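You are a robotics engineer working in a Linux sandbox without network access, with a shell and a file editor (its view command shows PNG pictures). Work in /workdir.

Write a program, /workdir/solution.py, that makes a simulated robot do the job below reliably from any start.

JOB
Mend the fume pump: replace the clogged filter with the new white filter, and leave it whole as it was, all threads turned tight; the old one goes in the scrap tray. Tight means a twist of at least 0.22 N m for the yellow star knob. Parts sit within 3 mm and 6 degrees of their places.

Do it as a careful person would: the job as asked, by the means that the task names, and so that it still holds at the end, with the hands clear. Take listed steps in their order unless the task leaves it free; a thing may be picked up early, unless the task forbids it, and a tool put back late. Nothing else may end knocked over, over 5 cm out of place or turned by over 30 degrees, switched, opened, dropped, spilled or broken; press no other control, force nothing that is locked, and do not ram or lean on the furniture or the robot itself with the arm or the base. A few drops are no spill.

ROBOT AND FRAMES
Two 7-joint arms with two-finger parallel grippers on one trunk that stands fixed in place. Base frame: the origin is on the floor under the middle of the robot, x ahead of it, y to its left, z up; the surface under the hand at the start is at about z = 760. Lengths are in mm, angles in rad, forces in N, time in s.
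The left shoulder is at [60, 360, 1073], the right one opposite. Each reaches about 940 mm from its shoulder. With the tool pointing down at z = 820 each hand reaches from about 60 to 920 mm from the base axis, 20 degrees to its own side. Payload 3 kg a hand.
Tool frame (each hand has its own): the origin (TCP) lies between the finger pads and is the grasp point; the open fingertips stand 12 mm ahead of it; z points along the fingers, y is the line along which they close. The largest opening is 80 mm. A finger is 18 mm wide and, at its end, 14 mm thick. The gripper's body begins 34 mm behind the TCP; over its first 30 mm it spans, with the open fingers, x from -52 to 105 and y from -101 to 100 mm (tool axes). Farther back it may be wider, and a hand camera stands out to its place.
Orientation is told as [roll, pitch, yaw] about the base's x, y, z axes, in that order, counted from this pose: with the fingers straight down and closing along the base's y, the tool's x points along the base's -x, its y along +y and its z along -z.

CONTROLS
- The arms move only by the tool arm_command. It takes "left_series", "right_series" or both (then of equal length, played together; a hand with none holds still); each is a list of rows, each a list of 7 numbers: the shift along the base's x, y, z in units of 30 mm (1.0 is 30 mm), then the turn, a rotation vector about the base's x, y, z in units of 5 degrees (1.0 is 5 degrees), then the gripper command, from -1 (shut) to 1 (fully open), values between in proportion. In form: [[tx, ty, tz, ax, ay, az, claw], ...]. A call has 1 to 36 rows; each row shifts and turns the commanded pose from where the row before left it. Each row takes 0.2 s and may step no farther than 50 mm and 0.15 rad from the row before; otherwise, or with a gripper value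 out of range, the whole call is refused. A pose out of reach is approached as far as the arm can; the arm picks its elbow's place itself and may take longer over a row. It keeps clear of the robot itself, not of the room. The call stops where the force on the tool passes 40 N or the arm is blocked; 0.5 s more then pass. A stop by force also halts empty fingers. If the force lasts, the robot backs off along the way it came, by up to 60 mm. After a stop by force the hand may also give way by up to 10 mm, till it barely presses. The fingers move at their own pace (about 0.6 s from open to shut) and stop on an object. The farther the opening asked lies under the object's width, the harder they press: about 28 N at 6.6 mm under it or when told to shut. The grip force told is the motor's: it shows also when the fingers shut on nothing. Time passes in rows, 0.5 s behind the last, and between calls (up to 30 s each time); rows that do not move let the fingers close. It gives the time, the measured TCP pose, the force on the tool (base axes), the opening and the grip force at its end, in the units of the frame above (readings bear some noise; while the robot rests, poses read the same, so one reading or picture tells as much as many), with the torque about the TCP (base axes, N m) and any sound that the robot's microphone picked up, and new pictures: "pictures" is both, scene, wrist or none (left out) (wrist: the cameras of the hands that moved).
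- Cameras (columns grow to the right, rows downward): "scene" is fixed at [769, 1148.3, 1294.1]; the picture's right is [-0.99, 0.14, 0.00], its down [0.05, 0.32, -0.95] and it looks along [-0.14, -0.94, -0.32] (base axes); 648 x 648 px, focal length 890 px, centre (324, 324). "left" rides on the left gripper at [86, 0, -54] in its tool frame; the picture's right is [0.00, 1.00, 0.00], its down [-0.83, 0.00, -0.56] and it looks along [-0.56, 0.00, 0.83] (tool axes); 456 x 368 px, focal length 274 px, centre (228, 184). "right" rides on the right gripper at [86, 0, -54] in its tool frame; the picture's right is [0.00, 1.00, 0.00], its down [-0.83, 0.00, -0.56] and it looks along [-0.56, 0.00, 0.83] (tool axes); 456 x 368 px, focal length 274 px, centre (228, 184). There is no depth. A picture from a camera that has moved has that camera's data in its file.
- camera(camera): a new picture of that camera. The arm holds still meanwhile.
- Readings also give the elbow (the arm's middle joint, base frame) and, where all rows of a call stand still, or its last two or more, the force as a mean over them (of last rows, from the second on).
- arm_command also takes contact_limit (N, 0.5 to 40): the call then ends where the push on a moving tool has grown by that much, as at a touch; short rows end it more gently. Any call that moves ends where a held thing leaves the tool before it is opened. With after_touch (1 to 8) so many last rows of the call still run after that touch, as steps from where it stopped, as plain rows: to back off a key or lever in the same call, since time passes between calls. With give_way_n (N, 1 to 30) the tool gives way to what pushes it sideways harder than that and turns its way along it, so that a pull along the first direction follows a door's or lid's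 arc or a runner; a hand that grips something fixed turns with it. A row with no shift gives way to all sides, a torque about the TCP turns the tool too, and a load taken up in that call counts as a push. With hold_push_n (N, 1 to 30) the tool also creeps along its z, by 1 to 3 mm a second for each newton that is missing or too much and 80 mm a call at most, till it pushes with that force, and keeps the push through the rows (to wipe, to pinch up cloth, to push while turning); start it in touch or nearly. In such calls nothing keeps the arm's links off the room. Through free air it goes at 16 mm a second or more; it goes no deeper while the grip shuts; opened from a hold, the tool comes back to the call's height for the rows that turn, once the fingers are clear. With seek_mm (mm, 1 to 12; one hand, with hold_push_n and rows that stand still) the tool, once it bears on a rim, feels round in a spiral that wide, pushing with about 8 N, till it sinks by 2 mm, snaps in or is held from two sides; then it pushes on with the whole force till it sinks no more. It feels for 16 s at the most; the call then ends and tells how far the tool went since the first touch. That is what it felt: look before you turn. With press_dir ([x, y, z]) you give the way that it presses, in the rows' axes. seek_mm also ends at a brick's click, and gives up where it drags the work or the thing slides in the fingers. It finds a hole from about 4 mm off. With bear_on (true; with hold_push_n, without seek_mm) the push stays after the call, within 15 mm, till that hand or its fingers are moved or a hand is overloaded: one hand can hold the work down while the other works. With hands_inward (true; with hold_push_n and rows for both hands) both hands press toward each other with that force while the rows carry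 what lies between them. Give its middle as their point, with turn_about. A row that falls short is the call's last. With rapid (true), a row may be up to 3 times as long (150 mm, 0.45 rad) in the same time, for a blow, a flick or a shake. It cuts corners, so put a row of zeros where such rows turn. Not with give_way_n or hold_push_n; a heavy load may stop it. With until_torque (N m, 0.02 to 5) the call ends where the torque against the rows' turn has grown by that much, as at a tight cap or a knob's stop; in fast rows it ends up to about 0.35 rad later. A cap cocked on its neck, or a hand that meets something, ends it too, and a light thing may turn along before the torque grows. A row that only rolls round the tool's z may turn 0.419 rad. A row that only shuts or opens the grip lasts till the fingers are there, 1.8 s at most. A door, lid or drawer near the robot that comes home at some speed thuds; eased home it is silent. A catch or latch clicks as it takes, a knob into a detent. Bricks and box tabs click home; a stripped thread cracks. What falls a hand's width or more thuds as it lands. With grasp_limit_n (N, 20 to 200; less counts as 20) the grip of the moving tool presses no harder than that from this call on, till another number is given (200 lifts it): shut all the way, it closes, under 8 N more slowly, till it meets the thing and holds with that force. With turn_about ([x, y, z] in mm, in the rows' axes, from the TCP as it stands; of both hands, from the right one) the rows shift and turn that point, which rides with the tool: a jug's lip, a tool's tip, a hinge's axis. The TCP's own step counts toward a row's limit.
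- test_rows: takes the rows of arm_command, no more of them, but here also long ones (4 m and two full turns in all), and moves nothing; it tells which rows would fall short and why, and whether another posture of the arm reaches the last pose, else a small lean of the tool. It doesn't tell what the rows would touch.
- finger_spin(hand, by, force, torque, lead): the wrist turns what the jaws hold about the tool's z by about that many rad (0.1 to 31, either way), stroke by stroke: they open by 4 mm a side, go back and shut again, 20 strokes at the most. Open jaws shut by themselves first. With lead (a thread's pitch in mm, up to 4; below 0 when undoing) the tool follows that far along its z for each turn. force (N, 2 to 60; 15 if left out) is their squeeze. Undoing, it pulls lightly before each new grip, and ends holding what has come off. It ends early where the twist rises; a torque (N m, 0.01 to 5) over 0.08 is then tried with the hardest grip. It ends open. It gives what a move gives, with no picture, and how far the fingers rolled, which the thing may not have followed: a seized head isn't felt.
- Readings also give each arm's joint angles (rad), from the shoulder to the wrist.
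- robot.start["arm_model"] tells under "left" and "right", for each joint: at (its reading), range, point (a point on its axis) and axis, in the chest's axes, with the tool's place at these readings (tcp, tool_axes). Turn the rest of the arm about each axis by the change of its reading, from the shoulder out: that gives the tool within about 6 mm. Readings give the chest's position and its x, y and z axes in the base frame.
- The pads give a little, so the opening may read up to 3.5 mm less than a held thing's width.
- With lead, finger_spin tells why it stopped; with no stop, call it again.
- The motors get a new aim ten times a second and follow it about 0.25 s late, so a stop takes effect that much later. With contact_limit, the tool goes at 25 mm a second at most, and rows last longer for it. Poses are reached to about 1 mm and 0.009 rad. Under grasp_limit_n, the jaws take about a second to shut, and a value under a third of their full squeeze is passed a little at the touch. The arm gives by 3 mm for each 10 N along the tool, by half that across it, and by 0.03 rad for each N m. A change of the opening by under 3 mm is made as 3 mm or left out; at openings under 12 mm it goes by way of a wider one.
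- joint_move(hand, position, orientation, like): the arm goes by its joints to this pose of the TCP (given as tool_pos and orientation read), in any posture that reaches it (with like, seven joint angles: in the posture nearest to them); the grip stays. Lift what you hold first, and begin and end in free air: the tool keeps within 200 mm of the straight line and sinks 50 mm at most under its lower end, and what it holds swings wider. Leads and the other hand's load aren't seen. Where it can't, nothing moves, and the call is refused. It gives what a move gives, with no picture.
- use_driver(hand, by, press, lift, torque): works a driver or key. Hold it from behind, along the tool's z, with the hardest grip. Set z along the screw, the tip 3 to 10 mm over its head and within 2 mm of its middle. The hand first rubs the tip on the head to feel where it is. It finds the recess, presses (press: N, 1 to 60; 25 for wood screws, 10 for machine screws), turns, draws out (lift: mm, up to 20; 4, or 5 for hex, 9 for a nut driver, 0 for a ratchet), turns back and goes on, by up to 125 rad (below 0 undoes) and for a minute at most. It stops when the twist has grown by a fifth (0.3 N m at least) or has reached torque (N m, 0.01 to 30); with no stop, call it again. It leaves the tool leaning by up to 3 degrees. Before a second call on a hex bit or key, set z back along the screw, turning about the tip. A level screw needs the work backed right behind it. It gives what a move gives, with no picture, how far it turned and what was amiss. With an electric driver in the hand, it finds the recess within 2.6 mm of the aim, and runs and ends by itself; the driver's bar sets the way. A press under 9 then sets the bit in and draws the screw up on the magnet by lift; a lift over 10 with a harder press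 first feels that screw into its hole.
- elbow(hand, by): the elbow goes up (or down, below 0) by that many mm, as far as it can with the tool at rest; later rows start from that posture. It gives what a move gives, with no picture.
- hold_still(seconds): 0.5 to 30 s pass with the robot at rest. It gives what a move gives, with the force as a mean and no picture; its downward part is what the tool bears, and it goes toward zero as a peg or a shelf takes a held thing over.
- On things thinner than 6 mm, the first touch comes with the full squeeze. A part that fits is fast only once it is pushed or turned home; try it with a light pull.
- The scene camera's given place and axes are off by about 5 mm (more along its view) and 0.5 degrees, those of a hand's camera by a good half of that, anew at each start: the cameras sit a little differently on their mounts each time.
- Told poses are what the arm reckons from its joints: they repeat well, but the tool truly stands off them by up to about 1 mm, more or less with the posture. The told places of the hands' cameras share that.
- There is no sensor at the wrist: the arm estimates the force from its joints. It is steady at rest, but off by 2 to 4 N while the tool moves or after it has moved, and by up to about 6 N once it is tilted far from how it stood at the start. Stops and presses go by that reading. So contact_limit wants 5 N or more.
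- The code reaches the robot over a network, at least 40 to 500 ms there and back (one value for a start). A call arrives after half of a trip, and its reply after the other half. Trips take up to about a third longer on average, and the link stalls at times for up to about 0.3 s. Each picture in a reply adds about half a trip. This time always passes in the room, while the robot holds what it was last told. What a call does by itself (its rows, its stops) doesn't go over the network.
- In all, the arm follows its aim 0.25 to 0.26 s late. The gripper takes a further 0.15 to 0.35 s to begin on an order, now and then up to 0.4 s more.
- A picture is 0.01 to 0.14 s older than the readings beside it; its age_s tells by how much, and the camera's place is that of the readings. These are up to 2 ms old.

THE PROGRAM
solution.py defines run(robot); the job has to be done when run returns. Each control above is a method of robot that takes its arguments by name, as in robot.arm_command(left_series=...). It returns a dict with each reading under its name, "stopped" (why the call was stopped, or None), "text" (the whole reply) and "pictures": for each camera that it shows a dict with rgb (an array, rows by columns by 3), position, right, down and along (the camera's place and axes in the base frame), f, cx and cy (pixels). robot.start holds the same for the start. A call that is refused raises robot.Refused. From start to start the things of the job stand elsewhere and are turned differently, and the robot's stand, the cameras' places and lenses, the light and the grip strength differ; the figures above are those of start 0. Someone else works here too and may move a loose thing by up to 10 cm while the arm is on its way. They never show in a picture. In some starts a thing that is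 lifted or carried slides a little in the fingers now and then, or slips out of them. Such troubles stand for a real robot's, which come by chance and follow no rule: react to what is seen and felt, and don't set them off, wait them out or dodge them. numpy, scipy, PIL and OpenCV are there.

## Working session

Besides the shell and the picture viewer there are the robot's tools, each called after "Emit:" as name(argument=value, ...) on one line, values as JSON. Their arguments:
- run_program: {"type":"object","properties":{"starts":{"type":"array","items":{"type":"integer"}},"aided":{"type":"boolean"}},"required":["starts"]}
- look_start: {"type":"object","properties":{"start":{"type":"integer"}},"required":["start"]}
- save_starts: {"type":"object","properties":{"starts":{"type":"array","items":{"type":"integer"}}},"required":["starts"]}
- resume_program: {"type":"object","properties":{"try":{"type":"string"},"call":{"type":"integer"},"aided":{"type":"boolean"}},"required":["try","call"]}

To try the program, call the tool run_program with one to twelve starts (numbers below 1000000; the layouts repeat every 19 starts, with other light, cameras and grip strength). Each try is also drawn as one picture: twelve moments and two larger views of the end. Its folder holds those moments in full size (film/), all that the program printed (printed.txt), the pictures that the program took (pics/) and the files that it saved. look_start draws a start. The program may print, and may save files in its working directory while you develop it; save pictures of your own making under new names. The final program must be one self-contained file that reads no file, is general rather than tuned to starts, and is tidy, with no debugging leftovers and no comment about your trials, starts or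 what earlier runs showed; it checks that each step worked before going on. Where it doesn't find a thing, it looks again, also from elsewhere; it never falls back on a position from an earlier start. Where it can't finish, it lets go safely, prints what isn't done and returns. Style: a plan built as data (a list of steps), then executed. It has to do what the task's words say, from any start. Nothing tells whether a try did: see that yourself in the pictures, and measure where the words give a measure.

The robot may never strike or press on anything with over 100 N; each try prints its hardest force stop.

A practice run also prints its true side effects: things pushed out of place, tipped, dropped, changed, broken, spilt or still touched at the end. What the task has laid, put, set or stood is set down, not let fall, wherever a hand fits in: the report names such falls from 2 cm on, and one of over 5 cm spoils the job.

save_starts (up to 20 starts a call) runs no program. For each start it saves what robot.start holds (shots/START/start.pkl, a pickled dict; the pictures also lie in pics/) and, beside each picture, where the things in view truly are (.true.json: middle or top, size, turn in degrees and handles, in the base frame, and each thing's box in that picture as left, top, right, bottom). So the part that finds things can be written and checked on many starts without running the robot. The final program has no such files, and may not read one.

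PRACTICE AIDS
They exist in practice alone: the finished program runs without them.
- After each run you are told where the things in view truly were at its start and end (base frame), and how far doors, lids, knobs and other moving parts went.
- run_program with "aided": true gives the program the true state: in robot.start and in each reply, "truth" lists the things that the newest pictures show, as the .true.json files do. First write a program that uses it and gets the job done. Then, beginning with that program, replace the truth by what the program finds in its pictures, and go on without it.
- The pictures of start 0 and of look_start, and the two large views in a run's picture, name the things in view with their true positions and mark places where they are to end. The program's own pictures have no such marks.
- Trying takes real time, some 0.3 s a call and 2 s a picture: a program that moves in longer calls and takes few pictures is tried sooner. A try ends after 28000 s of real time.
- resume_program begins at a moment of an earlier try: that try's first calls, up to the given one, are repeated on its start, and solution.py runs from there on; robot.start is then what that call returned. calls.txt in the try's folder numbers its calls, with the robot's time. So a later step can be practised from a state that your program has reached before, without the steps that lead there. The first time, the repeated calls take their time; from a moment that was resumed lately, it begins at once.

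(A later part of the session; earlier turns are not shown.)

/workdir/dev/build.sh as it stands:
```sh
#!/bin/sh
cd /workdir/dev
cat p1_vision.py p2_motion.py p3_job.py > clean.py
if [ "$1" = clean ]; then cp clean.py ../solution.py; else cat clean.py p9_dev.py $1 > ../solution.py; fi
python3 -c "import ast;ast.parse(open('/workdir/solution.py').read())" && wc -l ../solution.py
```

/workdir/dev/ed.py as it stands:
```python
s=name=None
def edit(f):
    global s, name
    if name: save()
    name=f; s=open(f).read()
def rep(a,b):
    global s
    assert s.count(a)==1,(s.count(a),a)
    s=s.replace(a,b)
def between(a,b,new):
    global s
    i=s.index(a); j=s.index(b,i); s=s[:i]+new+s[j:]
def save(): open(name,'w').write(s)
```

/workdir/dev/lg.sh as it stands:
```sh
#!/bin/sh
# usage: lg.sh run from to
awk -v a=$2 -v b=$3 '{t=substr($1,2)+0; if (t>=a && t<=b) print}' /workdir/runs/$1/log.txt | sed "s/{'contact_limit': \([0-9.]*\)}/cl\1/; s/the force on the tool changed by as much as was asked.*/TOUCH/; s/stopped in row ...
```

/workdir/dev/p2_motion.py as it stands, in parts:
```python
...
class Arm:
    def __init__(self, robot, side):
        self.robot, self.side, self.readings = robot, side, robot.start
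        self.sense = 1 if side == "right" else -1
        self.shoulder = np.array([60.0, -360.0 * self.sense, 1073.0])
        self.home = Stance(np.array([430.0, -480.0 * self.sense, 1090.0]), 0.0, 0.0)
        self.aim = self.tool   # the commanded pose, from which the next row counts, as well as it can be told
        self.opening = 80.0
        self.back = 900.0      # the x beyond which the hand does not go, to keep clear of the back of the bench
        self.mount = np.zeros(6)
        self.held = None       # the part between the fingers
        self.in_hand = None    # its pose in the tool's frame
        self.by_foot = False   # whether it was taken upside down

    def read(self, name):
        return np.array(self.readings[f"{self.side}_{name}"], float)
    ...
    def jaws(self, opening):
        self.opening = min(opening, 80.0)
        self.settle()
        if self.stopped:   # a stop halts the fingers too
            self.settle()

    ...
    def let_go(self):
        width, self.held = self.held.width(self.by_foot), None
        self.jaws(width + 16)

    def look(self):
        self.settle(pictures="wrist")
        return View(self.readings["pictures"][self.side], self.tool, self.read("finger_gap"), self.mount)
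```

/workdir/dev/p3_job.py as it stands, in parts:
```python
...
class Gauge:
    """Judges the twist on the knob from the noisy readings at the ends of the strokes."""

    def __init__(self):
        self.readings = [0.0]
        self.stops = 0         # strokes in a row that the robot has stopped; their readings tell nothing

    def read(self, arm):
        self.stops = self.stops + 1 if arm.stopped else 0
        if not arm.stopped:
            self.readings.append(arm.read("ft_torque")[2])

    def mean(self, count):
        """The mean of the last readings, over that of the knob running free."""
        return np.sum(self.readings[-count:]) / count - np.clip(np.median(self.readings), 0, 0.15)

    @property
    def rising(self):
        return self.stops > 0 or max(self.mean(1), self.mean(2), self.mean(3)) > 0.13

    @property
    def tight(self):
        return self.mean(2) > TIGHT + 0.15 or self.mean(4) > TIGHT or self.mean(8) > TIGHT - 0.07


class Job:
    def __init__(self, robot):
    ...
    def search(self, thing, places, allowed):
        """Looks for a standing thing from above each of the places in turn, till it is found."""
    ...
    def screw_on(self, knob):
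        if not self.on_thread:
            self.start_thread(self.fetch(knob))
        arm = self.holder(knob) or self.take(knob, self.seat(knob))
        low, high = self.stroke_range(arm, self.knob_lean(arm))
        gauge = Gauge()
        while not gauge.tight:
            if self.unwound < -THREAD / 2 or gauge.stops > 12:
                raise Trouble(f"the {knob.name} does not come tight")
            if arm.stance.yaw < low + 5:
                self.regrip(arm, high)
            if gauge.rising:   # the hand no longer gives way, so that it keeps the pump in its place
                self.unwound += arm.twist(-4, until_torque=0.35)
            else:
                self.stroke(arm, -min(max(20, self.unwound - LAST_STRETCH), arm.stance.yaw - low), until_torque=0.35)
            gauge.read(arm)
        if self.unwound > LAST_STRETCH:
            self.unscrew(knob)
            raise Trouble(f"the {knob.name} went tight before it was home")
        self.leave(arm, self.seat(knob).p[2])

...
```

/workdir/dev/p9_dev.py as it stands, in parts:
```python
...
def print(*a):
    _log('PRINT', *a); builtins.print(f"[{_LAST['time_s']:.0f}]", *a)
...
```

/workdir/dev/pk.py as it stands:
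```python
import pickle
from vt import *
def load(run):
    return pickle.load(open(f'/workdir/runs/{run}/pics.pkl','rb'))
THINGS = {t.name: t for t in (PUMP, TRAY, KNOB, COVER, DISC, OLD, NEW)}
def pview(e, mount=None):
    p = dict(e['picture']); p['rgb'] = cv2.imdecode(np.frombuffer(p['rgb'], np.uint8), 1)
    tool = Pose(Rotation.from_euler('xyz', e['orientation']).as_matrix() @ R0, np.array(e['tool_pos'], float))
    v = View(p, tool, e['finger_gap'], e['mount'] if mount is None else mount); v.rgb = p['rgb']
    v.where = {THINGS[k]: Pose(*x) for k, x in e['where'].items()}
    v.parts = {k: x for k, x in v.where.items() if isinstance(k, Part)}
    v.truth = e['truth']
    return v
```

View /workdir/runs/028_start503/film.png

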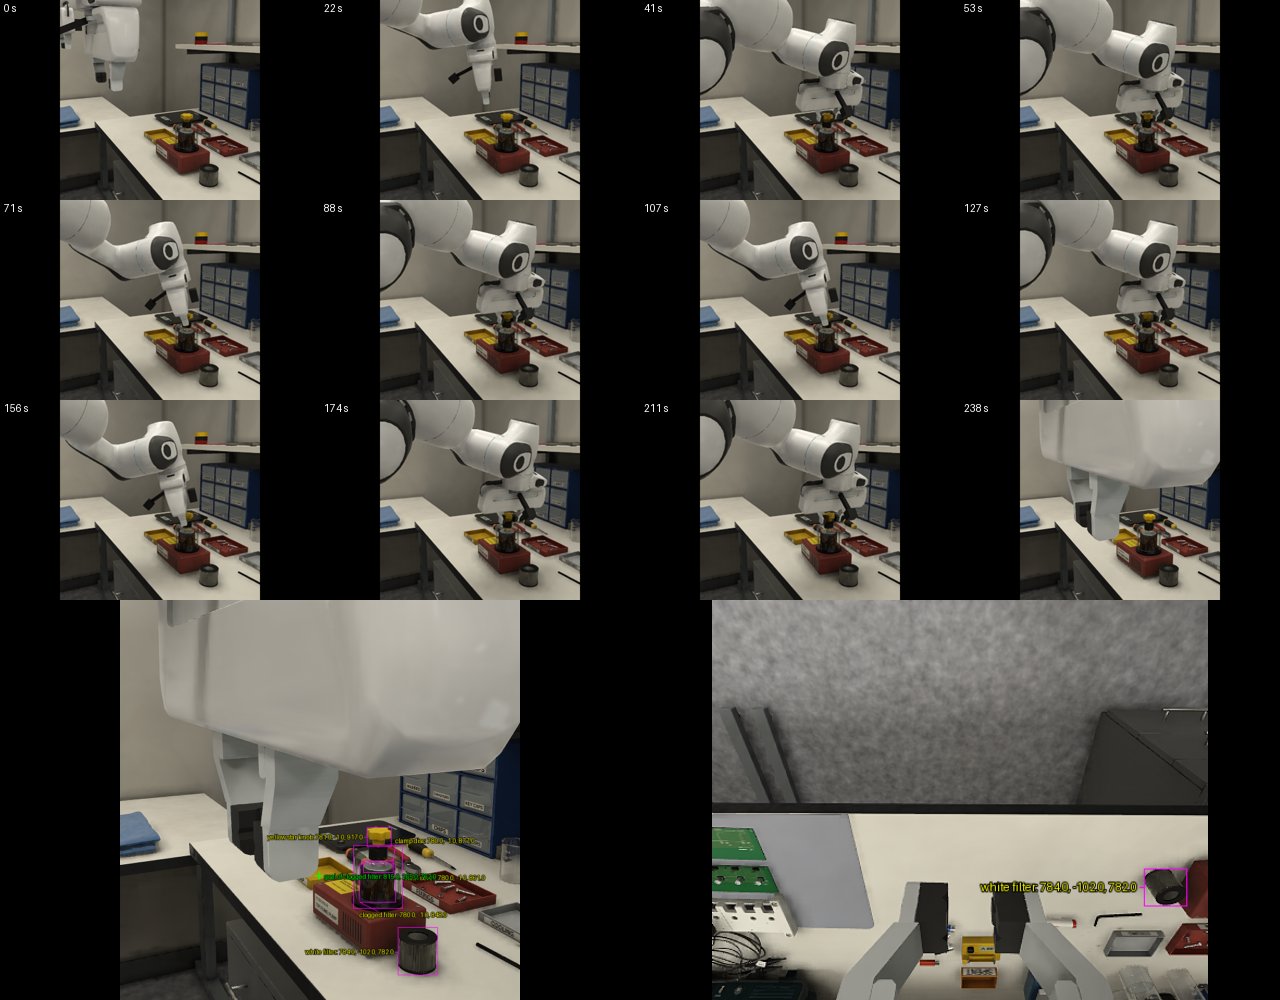

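```bash
cd /workdir/dev; python3 - <<'E'
from ed import *
edit('p3_job.py')
between("    def mean(self, count):","    @property\n    def tight",'''    def last(self, count):
        """The last readings, over that of the knob running free."""
        return np.array(self.readings[-count:]) - np.clip(np.median(self.readings), 0, 0.15)

    def mean(self, count):
        return self.last(count).sum() / count

    @property
    def rising(self):
        return self.stops > 0 or self.last(10).max() > 0.3 or max(self.mean(1), self.mean(2), self.mean(3)) > 0.13

''')
save()
E
./build.sh; sed -n '/^class Gauge/,/^class Job/p' clean.py; OMP_NUM_THREADS=1 timeout 550 python3 mock.py 0 9 10 2>&1 | tail -6
```

```text
1541 ../solution.py
class Gauge:
    """Judges the twist on the knob from the noisy readings at the ends of the strokes."""

    def __init__(self):
        self.readings = [0.0]
        self.stops = 0         # strokes in a row that the robot has stopped; their readings tell nothing

    def read(self, arm):
        self.stops = self.stops + 1 if arm.stopped else 0
        if not arm.stopped:
            self.readings.append(arm.read("ft_torque")[2])

    def last(self, count):
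        """The last readings, over that of the knob running free."""
        return np.array(self.readings[-count:]) - np.clip(np.median(self.readings), 0, 0.15)

    def mean(self, count):
        return self.last(count).sum() / count

    @property
    def rising(self):
        return self.stops > 0 or self.last(10).max() > 0.3 or max(self.mean(1), self.mean(2), self.mean(3)) > 0.13

    @property
    def tight(self):
        return self.mean(2) > TIGHT + 0.15 or self.mean(4) > TIGHT or self.mean(8) > TIGHT - 0.07


class Job:
The pump is mended.
0 [735.  20.] t=537 calls=250 pics=40 tq=0.48 fir(-54,-176)y18l30 dir(-90,-295)y8l0 cor(-55,-455)y-7l0 knr(10,-295)y7l0
The pump is mended.
9 [785.  20.] t=788 calls=322 pics=40 tq=0.48 fir(-1,-122)y60l30 dir(50,-240)y-40l15 cor(15,-410)y-2l15 knr(-45,-250)y11l15
The pump is mended.
10 [785. -80.] t=533 calls=247 pics=40 tq=0.52 fir(-93,-177)y9l30 dir(30,-155)y69l0 cor(-50,-420)y-12l0 knr(15,-260)y2l0
```

```bash
cd /workdir/dev; for r in 025_start325 028_start674 023_start311; do echo $r; grep "until_torque" ../runs/$r/log.txt | python3 -c "
import sys,re
o=[]
for l in sys.stdin:
    m=re.search(r'\] \[ *([-\d.]+) +([-\d.]+) +([-\d.]+) *\] F .* T ([-\d.]+) gap',l)
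    o.append(('g' if 'give' in l else '')+f'{float(m[3]):.0f}:'+m[4].replace('0.','.')+('!' if 'grew' in l else ''))
print(' '.join(o))"; done; grep -h " gap 4[78]" ../runs/025_start325/log.txt | tail -24 | sed 's/.* T \([-0-9.]*\) gap.*/\1/' | tr '\n' ' '
```

```text
025_start325
g46:.22 g-44:.23 g-44:.22 g-44:.29 -168:.46 -172:.37 -176:.21 -180:.37 176:.24 172:.28 168:.37 164:.39 160:.31 156:.13 g105:.31! 100:.18 g-44:.28 -168:.3 -169:.22! -173:.39 -177:.33 179:.52 175:.32 171:.25 167:.23 g-44:.28 -168:.13 g-44:.29 -168:.28 -172:.35 -176:.21 g-44:.15 g-171:.34! -175:.15 g165:.19 g145:-.04 g125:.19 g105:.21 g95:.26! 91:.3 87:.09 g67:.33 63:.25 59:.34 55:.1 g35:.07 g15:.28 11:.28 7:.29 3:.19 g-17:.28 -21:.36 -25:.27 -29:.18 g-44:.22 g176:.21 g156:.15 g136:.16 g116:.28 112:.17 g92:.32 88:.16 g68:.16 g48:.17 g28:.28 24:.18 g4:.18 g-16:.3 -20:.26 -24:.32 -28:.33 -32:.4 -36:.36 -40:.19 -164:.27 g176:.32 172:.05! 169:.44 165:.48 161:.46 157:.51 153:.48 149:.68
028_start674
g-32:.36 g-33:.28 84:.17 g-32:.27 g-32:.27 g-33:.12 g-33:.24 g-32:.14 g-33:.17 g-33:.18 g-33:.09 g-33:.22 g-32:.08 g-33:.17 g-32:.08 g68:.05 g66:.27! 62:.3 58:.17 g38:.27 g18:.21 g-2:.17 g-22:.18 g-32:.26 g67:.18 g47:.29 44:.28 40:.14 g19:.28 16:.22 g-4:.08 g-25:.16 g-32:.23 g68:.23 g48:.23 g28:.26 g8:.24 g-12:.1 g-32:.04 g68:.17 g48:.23 g28:.22 g8:.26 g-12:.28 -16:.18! -20:.31 -24:.15 g-32:.34 84:.2 g64:.28 60:.43 56:.37 52:.51 48:.53 45:-.24! 43:.65 39:.66
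023_start311
g53:.21 g-37:.11 g-37:.22 g-37:.17 g-37:.1 g-37:.1 g-37:.1 g-37:.06 g-177:.22 g163:-.02 g144:.13 g130:.15! 126:.19 g106:.17 g86:.08 g66:.15 g46:-.04 g39:.18! 35:.19 g15:.08 g-5:.1 g-25:.09 g-36:.17 g-177:.16 g163:.07 g144:.2 g124:.11 g103:.16 g83:.11 g63:.23 g43:.04 g24:.15 g3:.14 g-16:.16 g-37:.2 g-177:.06! 180:.24 g160:.42 156:.46 152:.36 148:.31 144:.46 140:.65 136:.73
0.29 0.34 0.18 0.18 0.31 0.32 0.53 0.43 0.26 0.3 0.42 0.08 0.22 0.23 0.2 0.29 0.39 0.2 0.2 0.23 0.23 0.23 [545.0 #288]   pic 39 right [734.6, -30.6, 963.5] gap 47.9 0.22 
```

```bash
cd /workdir/dev; cat > zero.py <<'E'
import re,sys,glob,numpy as np
def load(d):
    ev=[];on=False
    for l in open(d+'/log.txt'):
        if 'STEP' in l: on='screw the knob on' in l
        if d.split('/')[-1].startswith('028') and 'hold_push_n' in l: on=True
        m=re.search(r"\] +([rl]) (\d+) (\{.*\})? *\[[^\]]*\] \[ *([-\d.]+) +([-\d.]+) +([-\d.]+) *\] F .* T ([-\d.]+) gap ([\d.]+) J \[[^\]]*\] *(.*)",l)
        if on and m:
            o=m[3] or ''; gap=float(m[8])
            kind='stroke' if 'until_torque' in o and 'hold_push' not in o else ('open' if int(m[2])==1 else 'swing') if gap>42 else 'shut' if not o and int(m[2])==1 else 'x'
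            ev.append((kind,float(m[7]),'grew' in m[9],float(m[6])))
    last=max(i for i,e in enumerate(ev) if e[0]=='stroke')
    return ev[:last+1]
if __name__=='__main__':
    R=[]
    for pre in sys.argv[1:]:
      for d in sorted(glob.glob(f'/workdir/runs/{pre}*')):
        try: ev=load(d)
        except Exception as e: continue
        g=lambda k:np.array([t for kk,t,s,_ in ev if kk==k and not s])
        st=g('stroke'); free=st[:max(len(st)-14,8)]
        idle=np.array([t for kk,t,s,_ in ev if kk in('open','swing','shut')])
        R.append((np.median(free),np.median(g('open')[-8:]),np.median(g('swing')[-8:]),np.median(g('shut')[-8:]),np.median(idle[-24:]),np.median(st),np.mean(st[-2:]),np.mean(st[-4:]),int(d.split('start')[1])))
    R=np.array(R); np.set_printoptions(precision=2,suppress=True,linewidth=200)
    print('free level: mean/sd/min/max',R[:,0].mean().round(2),R[:,0].std().round(2),R[:,0].min(),R[:,0].max())
    for i,n in enumerate(['open','swing','shut','idle24','allstrokes'],1):
        e=R[:,i]-R[:,0]; print(n,e.mean().round(3),e.std().round(3),e.min().round(2),e.max().round(2))
    for j,n in((6,'last2'),(7,'last4')):
        e=R[:,j]-R[:,0]; k=np.argsort(e)[:8]; print(n,'over free, lowest:',e[k],R[k,8].astype(int),'median',np.median(e).round(2))
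E
python3 zero.py 023 024 025 026 027 028
```

```text
free level: mean/sd/min/max 0.0 0.08 -0.125 0.25
open -0.001 0.034 -0.11 0.08
swing -0.008 0.059 -0.24 0.16
shut 0.001 0.06 -0.24 0.16
idle24 -0.003 0.045 -0.21 0.12
allstrokes 0.023 0.017 0.0 0.07
last2 over free, lowest: [0.33 0.41 0.42 0.42 0.43 0.43 0.46 0.47] [325 560 332 617 693 712 312 522] median 0.57
last4 over free, lowest: [0.28 0.33 0.33 0.35 0.35 0.36 0.36 0.37] [325 344 427 345 579 303 347 636] median 0.45
```

```bash
cd /workdir/dev; python3 - <<'E'
from ed import *
edit('p2_motion.py')
rep('''        self.by_foot = False   # whether it was taken upside down
''','''        self.by_foot = False   # whether it was taken upside down
        self.idle = [0.0]      # the twist read each time that the hand had just let go
''')
rep('''        self.jaws(width + 16)

    def look''','''        self.jaws(width + 16)
        self.idle.append(self.read("ft_torque")[2])

    def look''')
edit('p3_job.py')
between('''    def __init__(self):
        self.readings = [0.0]''',"    def mean(self, count):",'''    def __init__(self, arm):
        self.arm, self.readings = arm, [0.0]
        self.stops = 0         # strokes in a row that the robot has stopped; their readings tell nothing

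    def read(self):
        self.stops = self.stops + 1 if self.arm.stopped else 0
        if not self.arm.stopped:
            self.readings.append(self.arm.read("ft_torque")[2])

    def last(self, count):
        """The last readings, over those of the open hand and of the knob running free."""
        zero = max(np.median(self.arm.idle[-9:]), np.clip(np.median(self.readings), 0, 0.15))
        return np.array(self.readings[-count:]) - zero

''')
rep("gauge = Gauge()","gauge = Gauge(arm)")
rep("gauge.read(arm)","gauge.read()")
save()
E
./build.sh; OMP_NUM_THREADS=1 timeout 550 python3 mock.py 0 9 10 2>&1 | tail -6
```

```text
1544 ../solution.py
The pump is mended.
0 [735.  20.] t=536 calls=249 pics=40 tq=0.48 fir(-54,-176)y18l30 dir(-90,-295)y8l0 cor(-55,-455)y-7l0 knr(10,-295)y7l0
The pump is mended.
9 [785.  20.] t=781 calls=315 pics=40 tq=0.52 fir(-1,-122)y60l30 dir(50,-240)y-40l15 cor(15,-410)y-2l15 knr(-45,-250)y11l15
The pump is mended.
10 [785. -80.] t=544 calls=256 pics=40 tq=0.48 fir(-93,-177)y9l30 dir(30,-155)y69l0 cor(-50,-420)y-12l0 knr(15,-260)y2l0
```

Emit:
run_program(starts=[353,354,355,356,357,358,359,360,361,731,750,769])

```text
start 353: the program ran to its end; ended at 533 s after 255 calls; force stops 0; side effects: none; picture: runs/029_start353/film.png
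truly, at the start (base frame, mm): white filter middle [641.0, -216.0, 782.0], turned -8.0 degrees; clamp disc middle [635.0, -80.0, 877.0], turned -90.0 degrees; clear cover middle [635.0, -80.0, 861.0], turned -90.0 degrees; yellow star knob middle [635.0, -80.0, 912.0], turned -90.0 degrees; clogged filter middle [635.0, -80.0, 848.0], turned -90.0 degrees; scrap tray top [665.0, 165.0, 762.0], turned -90.0 degrees; scrap tray middle [665.0, 165.0, 770.0], turned -90.0 degrees; fume pump middle [635.0, -43.0, 836.0], turned -90.0 degrees; cross screwdriver middle [775.0, 160.0, 772.0], turned -87.0 degrees; parts scale tare button middle [784.0, 305.0, 779.0], slid to -0.0 (shut 0.0, open 2.0); hex key middle [765.0, -240.0, 762.0], turned -85.0 degrees; pliers middle [842.0, 170.0, 768.0], turned -96.0 degrees; nut middle [797.0, 31.0, 765.0], turned -90.0 degrees; marker pen middle [765.0, -400.0, 769.0], turned -94.0 degrees; nut middle [793.0, 3.0, 765.0], turned -50.0 degrees; nut middle [802.0, 16.0, 765.0], turned -70.0 degrees
truly, at the end (base frame, mm): white filter middle [634.0, -81.0, 848.0], turned 2.0 degrees; clamp disc middle [635.0, -82.0, 877.0], turned -91.0 degrees; clear cover middle [635.0, -82.0, 860.0], turned -93.0 degrees; yellow star knob middle [634.0, -82.0, 912.0], turned 6.0 degrees; clogged filter middle [664.0, 167.0, 784.0], turned -70.0 degrees; scrap tray top [665.0, 165.0, 762.0], turned -90.0 degrees
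truly, parts that move: parts scale tare button slides from 0 (shut) to 2 (open) mm: -0 at the start, -0 to -0 on the way, -0 at the end; cell tester button slides from 0 (shut) to 7 (open) mm: -0 at the start, -0 to -0 on the way, -0 at the end; reflow plate dial turns from 0 (shut) to 120 (open) degrees: 0 at the start, 0 to 0 on the way, 0 at the end; cell tester contact slides from 0 (shut) to 7 (open) mm: -0 at the start, -0 to -0 on the way, -0 at the end
[533] The pump is mended.

start 354: the program ran to its end; ended at 615 s after 290 calls; force stops 0; side effects: none; picture: runs/029_start354/film.png
truly, at the start (base frame, mm): white filter middle [774.0, -230.0, 782.0], turned 152.0 degrees; clamp disc middle [735.0, -80.0, 877.0], turned -90.0 degrees; clear cover middle [735.0, -80.0, 861.0], turned -90.0 degrees; yellow star knob middle [735.0, -80.0, 912.0], turned -90.0 degrees; clogged filter middle [735.0, -80.0, 848.0], turned -90.0 degrees; scrap tray top [765.0, 165.0, 762.0], turned -90.0 degrees; scrap tray middle [765.0, 165.0, 770.0], turned -90.0 degrees; fume pump middle [735.0, -43.0, 836.0], turned -90.0 degrees
truly, at the end (base frame, mm): white filter middle [735.0, -81.0, 848.0], turned 122.0 degrees; clamp disc middle [735.0, -82.0, 877.0], turned -32.0 degrees; clear cover middle [736.0, -82.0, 860.0], turned -85.0 degrees; yellow star knob middle [735.0, -82.0, 912.0], turned 23.0 degrees; clogged filter middle [763.0, 165.0, 784.0], turned -73.0 degrees; scrap tray top [765.0, 165.0, 762.0], turned -90.0 degrees
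truly, parts that move: cell tester button slides from 0 (shut) to 7 (open) mm: -0 at the start, -0 to -0 on the way, -0 at the end; parts scale tare button slides from 0 (shut) to 2 (open) mm: -0 at the start, -0 to -0 on the way, -0 at the end; reflow plate dial turns from 0 (shut) to 120 (open) degrees: 0 at the start, 0 to 0 on the way, 0 at the end; cell tester contact slides from 0 (shut) to 7 (open) mm: -0 at the start, -0 to -0 on the way, -0 at the end
[182] Trouble with the step 'set the cover aside': the clear cover has slipped out of the fingers.
[226] Trouble with the step 'set the clamp disc aside': the clamp disc has slipped out of the fingers.
[355] Trouble with the step 'fit the new filter': the white filter has slipped out of the fingers.
[615] The pump is mended.

start 355: the program ran to its end; ended at 604 s after 272 calls; force stops 0; side effects: none; picture: runs/029_start355/film.png
truly, at the start (base frame, mm): white filter middle [798.0, -163.0, 782.0], turned 11.0 degrees; clamp disc middle [735.0, 20.0, 877.0], turned -90.0 degrees; clear cover middle [735.0, 20.0, 861.0], turned -90.0 degrees; yellow star knob middle [735.0, 20.0, 912.0], turned -90.0 degrees; clogged filter middle [735.0, 20.0, 848.0], turned -90.0 degrees; scrap tray top [765.0, 265.0, 762.0], turned -90.0 degrees
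truly, at the end (base frame, mm): white filter middle [736.0, 17.0, 848.0], turned 22.0 degrees; clamp disc middle [736.0, 18.0, 877.0], turned -84.0 degrees; clear cover middle [737.0, 18.0, 860.0], turned -81.0 degrees; yellow star knob middle [736.0, 18.0, 912.0], turned 25.0 degrees; clogged filter middle [762.0, 264.0, 784.0], turned -76.0 degrees; scrap tray top [765.0, 265.0, 762.0], turned -90.0 degrees
truly, parts that move: cell tester button slides from 0 (shut) to 7 (open) mm: -0 at the start, -0 to -0 on the way, -0 at the end; parts scale tare button slides from 0 (shut) to 2 (open) mm: -0 at the start, -0 to -0 on the way, -0 at the end; reflow plate dial turns from 0 (shut) to 120 (open) degrees: 0 at the start, 0 to 0 on the way, 0 at the end; cell tester contact slides from 0 (shut) to 7 (open) mm: -0 at the start, -0 to -0 on the way, -0 at the end
[244] Trouble with the step 'put the clogged filter in the scrap tray': the clogged filter has slipped out of the fingers.
[318] Trouble with the step 'put the clogged filter in the scrap tray': the clogged filter has slipped out of the fingers.
[604] The pump is mended.

start 356: the program ran to its end; ended at 584 s after 251 calls; force stops 0; side effects: none; picture: runs/029_start356/film.png
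truly, at the start (base frame, mm): white filter middle [632.0, -142.0, 782.0], turned 171.0 degrees; clamp disc middle [685.0, -30.0, 877.0], turned -90.0 degrees; clear cover middle [685.0, -30.0, 861.0], turned -90.0 degrees; yellow star knob middle [685.0, -30.0, 912.0], turned -90.0 degrees; clogged filter middle [685.0, -30.0, 848.0], turned -90.0 degrees; scrap tray top [715.0, 215.0, 762.0], turned -90.0 degrees; scrap tray middle [715.0, 215.0, 770.0], turned -90.0 degrees; hex key middle [815.0, -190.0, 762.0], turned -85.0 degrees; fume pump middle [685.0, 7.0, 836.0], turned -90.0 degrees; parts scale tare button middle [834.0, 355.0, 779.0], slid to -0.0 (shut 0.0, open 2.0); marker pen middle [815.0, -350.0, 769.0], turned -94.0 degrees; sticky notes middle [1040.0, 290.0, 1125.0], turned -90.0 degrees; cross screwdriver middle [825.0, 210.0, 772.0], turned -87.0 degrees
truly, at the end (base frame, mm): white filter middle [683.0, -32.0, 848.0], turned 175.0 degrees; clamp disc middle [684.0, -32.0, 877.0], turned -70.0 degrees; clear cover middle [684.0, -32.0, 860.0], turned -94.0 degrees; yellow star knob middle [684.0, -33.0, 912.0], turned 20.0 degrees; clogged filter middle [714.0, 214.0, 784.0], turned -70.0 degrees; scrap tray top [716.0, 215.0, 762.0], turned -90.0 degrees
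truly, parts that move: parts scale tare button slides from 0 (shut) to 2 (open) mm: -0 at the start, -0 to -0 on the way, -0 at the end; cell tester button slides from 0 (shut) to 7 (open) mm: -0 at the start, -0 to -0 on the way, -0 at the end; reflow plate dial turns from 0 (shut) to 120 (open) degrees: 0 at the start, 0 to 0 on the way, 0 at the end
[584] The pump is mended.

start 357: the program ran to its end; ended at 505 s after 251 calls; force stops 0; side effects: none; picture: runs/029_start357/film.png
truly, at the start (base frame, mm): white filter middle [694.0, -210.0, 782.0], turned 64.0 degrees; clamp disc middle [735.0, -80.0, 877.0], turned -90.0 degrees; clear cover middle [735.0, -80.0, 861.0], turned -90.0 degrees; yellow star knob middle [735.0, -80.0, 912.0], turned -90.0 degrees; clogged filter middle [735.0, -80.0, 848.0], turned -90.0 degrees; scrap tray top [765.0, 165.0, 762.0], turned -90.0 degrees; scrap tray middle [765.0, 165.0, 770.0], turned -90.0 degrees; fume pump middle [735.0, -43.0, 836.0], turned -90.0 degrees
truly, at the end (base frame, mm): white filter middle [735.0, -81.0, 848.0], turned 73.0 degrees; clamp disc middle [736.0, -81.0, 877.0], turned -102.0 degrees; clear cover middle [736.0, -81.0, 860.0], turned -91.0 degrees; yellow star knob middle [736.0, -81.0, 912.0], turned -6.0 degrees; clogged filter middle [759.0, 167.0, 784.0], turned -72.0 degrees; scrap tray top [765.0, 165.0, 762.0], turned -90.0 degrees
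truly, parts that move: cell tester button slides from 0 (shut) to 7 (open) mm: -0 at the start, -0 to -0 on the way, -0 at the end; parts scale tare button slides from 0 (shut) to 2 (open) mm: -0 at the start, -0 to -0 on the way, -0 at the end; reflow plate dial turns from 0 (shut) to 120 (open) degrees: 0 at the start, 0 to 0 on the way, 0 at the end; cell tester contact slides from 0 (shut) to 7 (open) mm: -0 at the start, -0 to -0 on the way, -0 at the end
[505] The pump is mended.

start 358: the program ran to its end; ended at 242 s after 112 calls; force stops 0; side effects: none; picture: runs/029_start358/film.png
truly, at the start (base frame, mm): white filter middle [658.0, -195.0, 782.0], turned 65.0 degrees; clamp disc middle [635.0, -30.0, 877.0], turned -90.0 degrees; clear cover middle [635.0, -30.0, 861.0], turned -90.0 degrees; yellow star knob middle [635.0, -30.0, 912.0], turned -90.0 degrees; clogged filter middle [635.0, -30.0, 848.0], turned -90.0 degrees; scrap tray top [665.0, 215.0, 762.0], turned -90.0 degrees; scrap tray middle [665.0, 215.0, 770.0], turned -90.0 degrees; fume pump middle [635.0, 7.0, 836.0], turned -90.0 degrees; hex key middle [765.0, -190.0, 762.0], turned -85.0 degrees; cross screwdriver middle [775.0, 210.0, 772.0], turned -87.0 degrees
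truly, at the end (base frame, mm): white filter middle [658.0, -195.0, 782.0], turned 65.0 degrees; clamp disc middle [635.0, -30.0, 877.0], turned -90.0 degrees; clear cover middle [635.0, -30.0, 861.0], turned -90.0 degrees; yellow star knob middle [635.0, -30.0, 912.0], turned -90.0 degrees; clogged filter middle [635.0, -30.0, 848.0], turned -90.0 degrees; scrap tray top [665.0, 215.0, 762.0], turned -90.0 degrees
[35] Trouble with the step 'find the pump': the pump is not clearly seen from all sides.
[69] Trouble with the step 'find the pump': the pump is not clearly seen from all sides.
[103] Trouble with the step 'find the pump': the pump is not clearly seen from all sides.
[136] Trouble with the step 'find the pump': the pump is not clearly seen from all sides.
[170] Trouble with the step 'find the pump': the pump is not clearly seen from all sides.
[204] Trouble with the step 'find the pump': the pump is not clearly seen from all sides.
[238] Trouble with the step 'find the pump': the pump is not clearly seen from all sides.
[242] Not done: find the pump; find the scrap tray; find the new filter; unscrew the knob; set the knob aside; set the cover aside; set the clamp disc aside; put the clogged filter in the scrap tray; fit the new filter; put the clamp disc back; put the cover back; screw the knob on tight.

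start 359: the program ran to its end; ended at 513 s after 245 calls; force stops 0; side effects: none; picture: runs/029_start359/film.png
truly, at the start (base frame, mm): white filter middle [732.0, -111.0, 782.0], turned -152.0 degrees; clamp disc middle [685.0, 20.0, 877.0], turned -90.0 degrees; clear cover middle [685.0, 20.0, 861.0], turned -90.0 degrees; yellow star knob middle [685.0, 20.0, 912.0], turned -90.0 degrees; clogged filter middle [685.0, 20.0, 848.0], turned -90.0 degrees; scrap tray top [715.0, 265.0, 762.0], turned -90.0 degrees; scrap tray middle [715.0, 265.0, 770.0], turned -90.0 degrees; parts scale tare button middle [834.0, 405.0, 779.0], slid to -0.0 (shut 0.0, open 2.0); cross screwdriver middle [825.0, 260.0, 772.0], turned -87.0 degrees; magnifying glass middle [1030.0, -60.0, 1129.0], turned -90.0 degrees; fume pump middle [685.0, 57.0, 836.0], turned -90.0 degrees; sticky notes middle [1040.0, 340.0, 1125.0], turned -90.0 degrees; hex key middle [815.0, -140.0, 762.0], turned -85.0 degrees; pliers middle [892.0, 270.0, 768.0], turned -96.0 degrees; marker pen middle [815.0, -300.0, 769.0], turned -94.0 degrees
truly, at the end (base frame, mm): white filter middle [684.0, 19.0, 848.0], turned -152.0 degrees; clamp disc middle [685.0, 18.0, 877.0], turned -38.0 degrees; clear cover middle [685.0, 18.0, 860.0], turned -91.0 degrees; yellow star knob middle [685.0, 18.0, 912.0], turned 21.0 degrees; clogged filter middle [713.0, 265.0, 784.0], turned -70.0 degrees; scrap tray top [716.0, 265.0, 762.0], turned -90.0 degrees
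truly, parts that move: parts scale tare button slides from 0 (shut) to 2 (open) mm: -0 at the start, -0 to -0 on the way, -0 at the end; cell tester button slides from 0 (shut) to 7 (open) mm: -0 at the start, -0 to -0 on the way, -0 at the end; reflow plate dial turns from 0 (shut) to 120 (open) degrees: 0 at the start, 0 to 0 on the way, 0 at the end; cell tester contact slides from 0 (shut) to 7 (open) mm: -0 at the start, -0 to -0 on the way, -0 at the end
[513] The pump is mended.

start 360: the program ran to its end; ended at 537 s after 248 calls; force stops 0; side effects: none; picture: runs/029_start360/film.png
truly, at the start (base frame, mm): white filter middle [657.0, -217.0, 782.0], turned 6.0 degrees; clamp disc middle [735.0, 20.0, 877.0], turned -90.0 degrees; clear cover middle [735.0, 20.0, 861.0], turned -90.0 degrees; yellow star knob middle [735.0, 20.0, 912.0], turned -90.0 degrees; clogged filter middle [735.0, 20.0, 848.0], turned -90.0 degrees; scrap tray top [765.0, 265.0, 762.0], turned -90.0 degrees; marker pen middle [865.0, -300.0, 769.0], turned -94.0 degrees; hex key middle [865.0, -140.0, 762.0], turned -85.0 degrees; scrap tray middle [765.0, 265.0, 770.0], turned -90.0 degrees; fume pump middle [735.0, 57.0, 836.0], turned -90.0 degrees
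truly, at the end (base frame, mm): clogged filter middle [762.0, 265.0, 784.0], turned -71.0 degrees; scrap tray top [765.0, 265.0, 762.0], turned -90.0 degrees
truly, parts that move: cell tester button slides from 0 (shut) to 7 (open) mm: -0 at the start, -0 to -0 on the way, -0 at the end; parts scale tare button slides from 0 (shut) to 2 (open) mm: -0 at the start, -0 to -0 on the way, -0 at the end; reflow plate dial turns from 0 (shut) to 120 (open) degrees: 0 at the start, 0 to 0 on the way, 0 at the end; cell tester contact slides from 0 (shut) to 7 (open) mm: -0 at the start, -0 to -0 on the way, -0 at the end
[537] The pump is mended.

start 361: the program ran to its end; ended at 584 s after 273 calls; force stops 0; side effects: none; picture: runs/029_start361/film.png
truly, at the start (base frame, mm): white filter middle [681.0, -156.0, 782.0], turned 121.0 degrees; clamp disc middle [735.0, 20.0, 877.0], turned -90.0 degrees; clear cover middle [735.0, 20.0, 861.0], turned -90.0 degrees; yellow star knob middle [735.0, 20.0, 912.0], turned -90.0 degrees; clogged filter middle [735.0, 20.0, 848.0], turned -90.0 degrees; scrap tray top [765.0, 265.0, 762.0], turned -90.0 degrees; scrap tray middle [765.0, 265.0, 770.0], turned -90.0 degrees; fume pump middle [735.0, 57.0, 836.0], turned -90.0 degrees
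truly, at the end (base frame, mm): white filter middle [735.0, 19.0, 848.0], turned 132.0 degrees; clamp disc middle [735.0, 19.0, 877.0], turned -120.0 degrees; clear cover middle [735.0, 19.0, 860.0], turned -91.0 degrees; yellow star knob middle [735.0, 18.0, 912.0], turned 21.0 degrees; clogged filter middle [762.0, 265.0, 784.0], turned -72.0 degrees; scrap tray top [765.0, 265.0, 762.0], turned -90.0 degrees
truly, parts that move: cell tester button slides from 0 (shut) to 7 (open) mm: -0 at the start, -0 to -0 on the way, -0 at the end; parts scale tare button slides from 0 (shut) to 2 (open) mm: -0 at the start, -0 to -0 on the way, -0 at the end; reflow plate dial turns from 0 (shut) to 120 (open) degrees: 0 at the start, 0 to 0 on the way, 0 at the end; cell tester contact slides from 0 (shut) to 7 (open) mm: -0 at the start, -0 to -0 on the way, -0 at the end
[326] Trouble with the step 'put the clamp disc back': no hand can take the clamp disc as it lies.
[584] The pump is mended.

start 731: the program ran to its end; ended at 918 s after 342 calls; force stops 0; side effects: none; picture: runs/029_start731/film.png
truly, at the start (base frame, mm): white filter middle [784.0, -101.0, 782.0], turned -153.0 degrees; clamp disc middle [785.0, 20.0, 877.0], turned -90.0 degrees; clear cover middle [785.0, 20.0, 861.0], turned -90.0 degrees; yellow star knob middle [785.0, 20.0, 912.0], turned -90.0 degrees; clogged filter middle [785.0, 20.0, 848.0], turned -90.0 degrees; scrap tray top [815.0, 265.0, 762.0], turned -90.0 degrees; fume pump middle [785.0, 57.0, 836.0], turned -90.0 degrees; scrap tray middle [815.0, 265.0, 770.0], turned -90.0 degrees; marker pen middle [915.0, -300.0, 769.0], turned -94.0 degrees; hex key middle [915.0, -140.0, 762.0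], turned -85.0 degrees
truly, at the end (base frame, mm): white filter middle [788.0, 15.0, 848.0], turned -140.0 degrees; clamp disc middle [788.0, 15.0, 877.0], turned 73.0 degrees; clear cover middle [787.0, 15.0, 860.0], turned -94.0 degrees; yellow star knob middle [787.0, 15.0, 912.0], turned -27.0 degrees; clogged filter middle [814.0, 266.0, 784.0], turned -71.0 degrees; scrap tray top [815.0, 265.0, 762.0], turned -90.0 degrees
truly, parts that move: cell tester button slides from 0 (shut) to 7 (open) mm: -0 at the start, -0 to -0 on the way, -0 at the end; parts scale tare button slides from 0 (shut) to 2 (open) mm: -0 at the start, -0 to -0 on the way, -0 at the end; reflow plate dial turns from 0 (shut) to 120 (open) degrees: 0 at the start, 0 to 0 on the way, 0 at the end; cell tester contact slides from 0 (shut) to 7 (open) mm: -0 at the start, -0 to -0 on the way, -0 at the end
[492] Trouble with the step 'put the clamp disc back': no hand can take the clamp disc as it lies.
[918] The pump is mended.

start 750: the program ran to its end; ended at 731 s after 323 calls; force stops 1, the hardest at 40 N; side effects: none; picture: runs/029_start750/film.png
truly, at the start (base frame, mm): white filter middle [784.0, -102.0, 782.0], turned -153.0 degrees; clamp disc middle [785.0, 20.0, 877.0], turned -90.0 degrees; clear cover middle [785.0, 20.0, 861.0], turned -90.0 degrees; yellow star knob middle [785.0, 20.0, 912.0], turned -90.0 degrees; clogged filter middle [785.0, 20.0, 848.0], turned -90.0 degrees; scrap tray top [815.0, 265.0, 762.0], turned -90.0 degrees; fume pump middle [785.0, 57.0, 836.0], turned -90.0 degrees; scrap tray middle [815.0, 265.0, 770.0], turned -90.0 degrees
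truly, at the end (base frame, mm): white filter middle [786.0, 15.0, 848.0], turned -146.0 degrees; clamp disc middle [786.0, 15.0, 877.0], turned -6.0 degrees; clear cover middle [786.0, 15.0, 860.0], turned -101.0 degrees; yellow star knob middle [786.0, 15.0, 912.0], turned -46.0 degrees; clogged filter middle [812.0, 264.0, 784.0], turned -72.0 degrees; scrap tray top [815.0, 265.0, 762.0], turned -90.0 degrees
truly, parts that move: cell tester button slides from 0 (shut) to 7 (open) mm: -0 at the start, -0 to -0 on the way, -0 at the end; parts scale tare button slides from 0 (shut) to 2 (open) mm: -0 at the start, -0 to -0 on the way, -0 at the end; reflow plate dial turns from 0 (shut) to 120 (open) degrees: 0 at the start, 0 to 0 on the way, 0 at the end; cell tester contact slides from 0 (shut) to 7 (open) mm: -0 at the start, -0 to -0 on the way, -0 at the end
[731] The pump is mended.

start 769: the program ran to its end; ended at 864 s after 326 calls; force stops 0; side effects: none; picture: runs/029_start769/film.png
truly, at the start (base frame, mm): white filter middle [784.0, -102.0, 782.0], turned -153.0 degrees; clamp disc middle [785.0, 20.0, 877.0], turned -90.0 degrees; clear cover middle [785.0, 20.0, 861.0], turned -90.0 degrees; yellow star knob middle [785.0, 20.0, 912.0], turned -90.0 degrees; clogged filter middle [785.0, 20.0, 848.0], turned -90.0 degrees; scrap tray top [815.0, 265.0, 762.0], turned -90.0 degrees; scrap tray middle [815.0, 265.0, 770.0], turned -90.0 degrees; fume pump middle [785.0, 57.0, 836.0], turned -90.0 degrees
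truly, at the end (base frame, mm): white filter middle [780.0, 13.0, 848.0], turned -149.0 degrees; clamp disc middle [780.0, 14.0, 877.0], turned 1.0 degrees; clear cover middle [780.0, 14.0, 860.0], turned -107.0 degrees; yellow star knob middle [780.0, 14.0, 912.0], turned -159.0 degrees; clogged filter middle [815.0, 266.0, 784.0], turned -75.0 degrees; scrap tray top [816.0, 265.0, 762.0], turned -90.0 degrees
truly, parts that move: cell tester button slides from 0 (shut) to 7 (open) mm: -0 at the start, -0 to -0 on the way, -0 at the end; parts scale tare button slides from 0 (shut) to 2 (open) mm: -0 at the start, -0 to -0 on the way, -0 at the end; reflow plate dial turns from 0 (shut) to 120 (open) degrees: 0 at the start, 0 to 0 on the way, 0 at the end; cell tester contact slides from 0 (shut) to 7 (open) mm: -0 at the start, -0 to -0 on the way, -0 at the end
[864] The pump is mended.
```

```bash
cd /workdir/dev; ./lg.sh 029_start358 0 70 150 | grep -v "^\[[0-9.]* #[0-9]*\] r "; cat sh2.py; cat t32.py | head -40
```

```text
[0.0 #0] STEP find the pump
[2.4 #1] l 9 [430.0,480.9,1089.9] [-0.2 -0.1 0. ] F [-0.1,-2.3,0.4] T -0.04 gap 79.9 J [ 0. -0.5 -0.3 -0.2] e[ 0. 0.9 -0.1] 
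[4.7 #3] pic 0 right [582.9,-115.6,1090.1] gap 79.9
[4.7 #3] seek_wide fume pump [634.4 -29.9 835.5] head 0 tilt 0.0 r=0.49 (0.6s) 
[11.7 #5] pic 1 right [592.3,6.6,984.5] gap 79.9
[11.7 #5] seek_near fume pump [632.9 -27.2 835.5] head 1 tilt 0.0 r=0.32 (0.0s) 
[17.5 #7] pic 2 right [605.1,-7.5,1009.5] gap 79.9
[17.5 #7] seek_near fume pump [635.4 -28.1 835.5] head 1 tilt 0.0 r=0.33 (0.0s) 
[21.0 #9] pic 3 right [613.4,26.6,974.5] gap 79.9
[21.0 #9] seek_near fume pump [632.7 -32.5 835.5] head 0 tilt 0.0 r=0.36 (0.1s) 
[27.2 #11] pic 4 right [601.8,40.5,1020.7] gap 79.9
[27.2 #11] seek_near fume pump [634.6 -25. 835.5] head 0 tilt 0.0 r=0.35 (0.0s) 
[32.3 #13] pic 5 right [599.9,13.4,1001.0] gap 79.9
[32.3 #13] seek_near fume pump [634. -28.9 835.5] head 0 tilt 0.0 r=0.33 (0.1s) 
[34.9 #15] pic 6 right [560.4,-71.8,1090.6] gap 79.9
[34.9 #15] seek_wide fume pump [635.5 -30.2 835.5] head 0 tilt 0.0 r=0.50 (0.5s) 
[34.9 #15] PRINT Trouble with the step 'find the pump': the pump is not clearly seen from all sides.
[37.1 #17] STEP find the pump
[38.9 #19] pic 7 right [583.4,-115.7,1089.7] gap 79.9
[38.9 #19] seek_wide fume pump [634.4 -30.1 835.5] head 0 tilt 0.0 r=0.48 (0.6s) 
[45.8 #21] pic 8 right [593.2,6.0,984.0] gap 79.9
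[45.8 #21] seek_near fume pump [632.5 -24.4 835.5] head 0 tilt 0.0 r=0.34 (0.0s) 
[51.5 #23] pic 9 right [605.6,-6.6,1009.1] gap 79.9
[51.5 #23] seek_near fume pump [635.4 -28.6 835.5] head 1 tilt 0.0 r=0.33 (0.1s) 
[55.3 #25] pic 10 right [613.3,27.9,975.3] gap 79.9
[55.3 #25] seek_near fume pump [632.8 -32.1 835.5] head 0 tilt 0.0 r=0.38 (0.1s) 
[61.5 #27] pic 11 right [601.4,39.3,1018.8] gap 79.9
[61.5 #27] seek_near fume pump [634.2 -25.2 835.5] head 0 tilt 0.0 r=0.35 (0.0s) 
[66.7 #29] pic 12 right [600.3,12.3,998.9] gap 79.9
[66.7 #29] seek_near fume pump [634.4 -31.9 835.5] head 0 tilt 0.0 r=0.32 (0.1s) 
[69.0 #31] pic 13 right [560.7,-72.3,1090.0] gap 79.9
[69.0 #31] seek_wide fume pump [635.5 -30.3 835.5] head 0 tilt 0.0 r=0.51 (0.3s) 
[69.0 #31] PRINT Trouble with the step 'find the pump': the pump is not clearly seen from all sides.
from pk import *
import sys
ims=[]
for a in sys.argv[1:]:
    run,t=a.split(':'); P=load(run); v=pview(P[int(t)])
    ims.append(draw(v,[(k,p) for k,p in v.where.items() if k in (PUMP,TRAY)],scale=1))
sheet(ims,3)
from pk import *
import sys,glob,re
ks=(1.0,0.85,0.7)
res={k:[] for k in ks}; tags=[]
def tone(v,k):
    rgb=cv2.GaussianBlur(np.asarray(v.rgb,np.float32),(0,0),0.7)
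    white = np.median(rgb[rgb.sum(2) >= np.percentile(rgb.sum(2), 85)], axis=0)
    rgb = rgb / np.clip(white / white.mean(), 0.88, 1.12) / max(white.mean(), 120)
    v.tones['not red']=rgb[...,1]-k*rgb[...,0]; v.slopes['not red']=slope(v.tones['not red'])
for pat in sys.argv[1:]:
  for d in sorted(glob.glob(f'/workdir/runs/{pat}*')):
    run=d.split('/')[-1]; P=load(run); L=open(d+'/log.txt').read().split('\n')
    for i,l in enumerate(L):
        m=re.search(r' pic (\d+)',l)
        if m and any('seek_near fume' in x for x in L[i+1:i+3] if x.split(']')[0]==l.split(']')[0]):
            v=pview(P[int(m[1])]); tags.append((run,m[1]))
            for k in ks:
                tone(v,k); pose,r=seek_near(v.past(v.parts),PUMP,v.where[PUMP],12)
                res[k].append((r,*(pose.p[:2] if pose else (0,0))))
base=np.array(res[1.0])
for k in ks:
    a=np.array(res[k]); ok=(base[:,0]>0.5)&(a[:,0]>0.5); d=(a-base)[ok,1:]
    print(k,len(a),np.percentile(a[:,0],[0,1,3,10,50,90]).round(2),'n<0.45',(a[:,0]<0.45).sum(),'shift mean',d.mean(0).round(2),'sd',d.std(0).round(2))
for i in np.argsort(base[:,0])[:22]: print(tags[i][0][-3:],tags[i][1],[round(float(res[k][i][0]),2) for k in ks],end='; ')
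```

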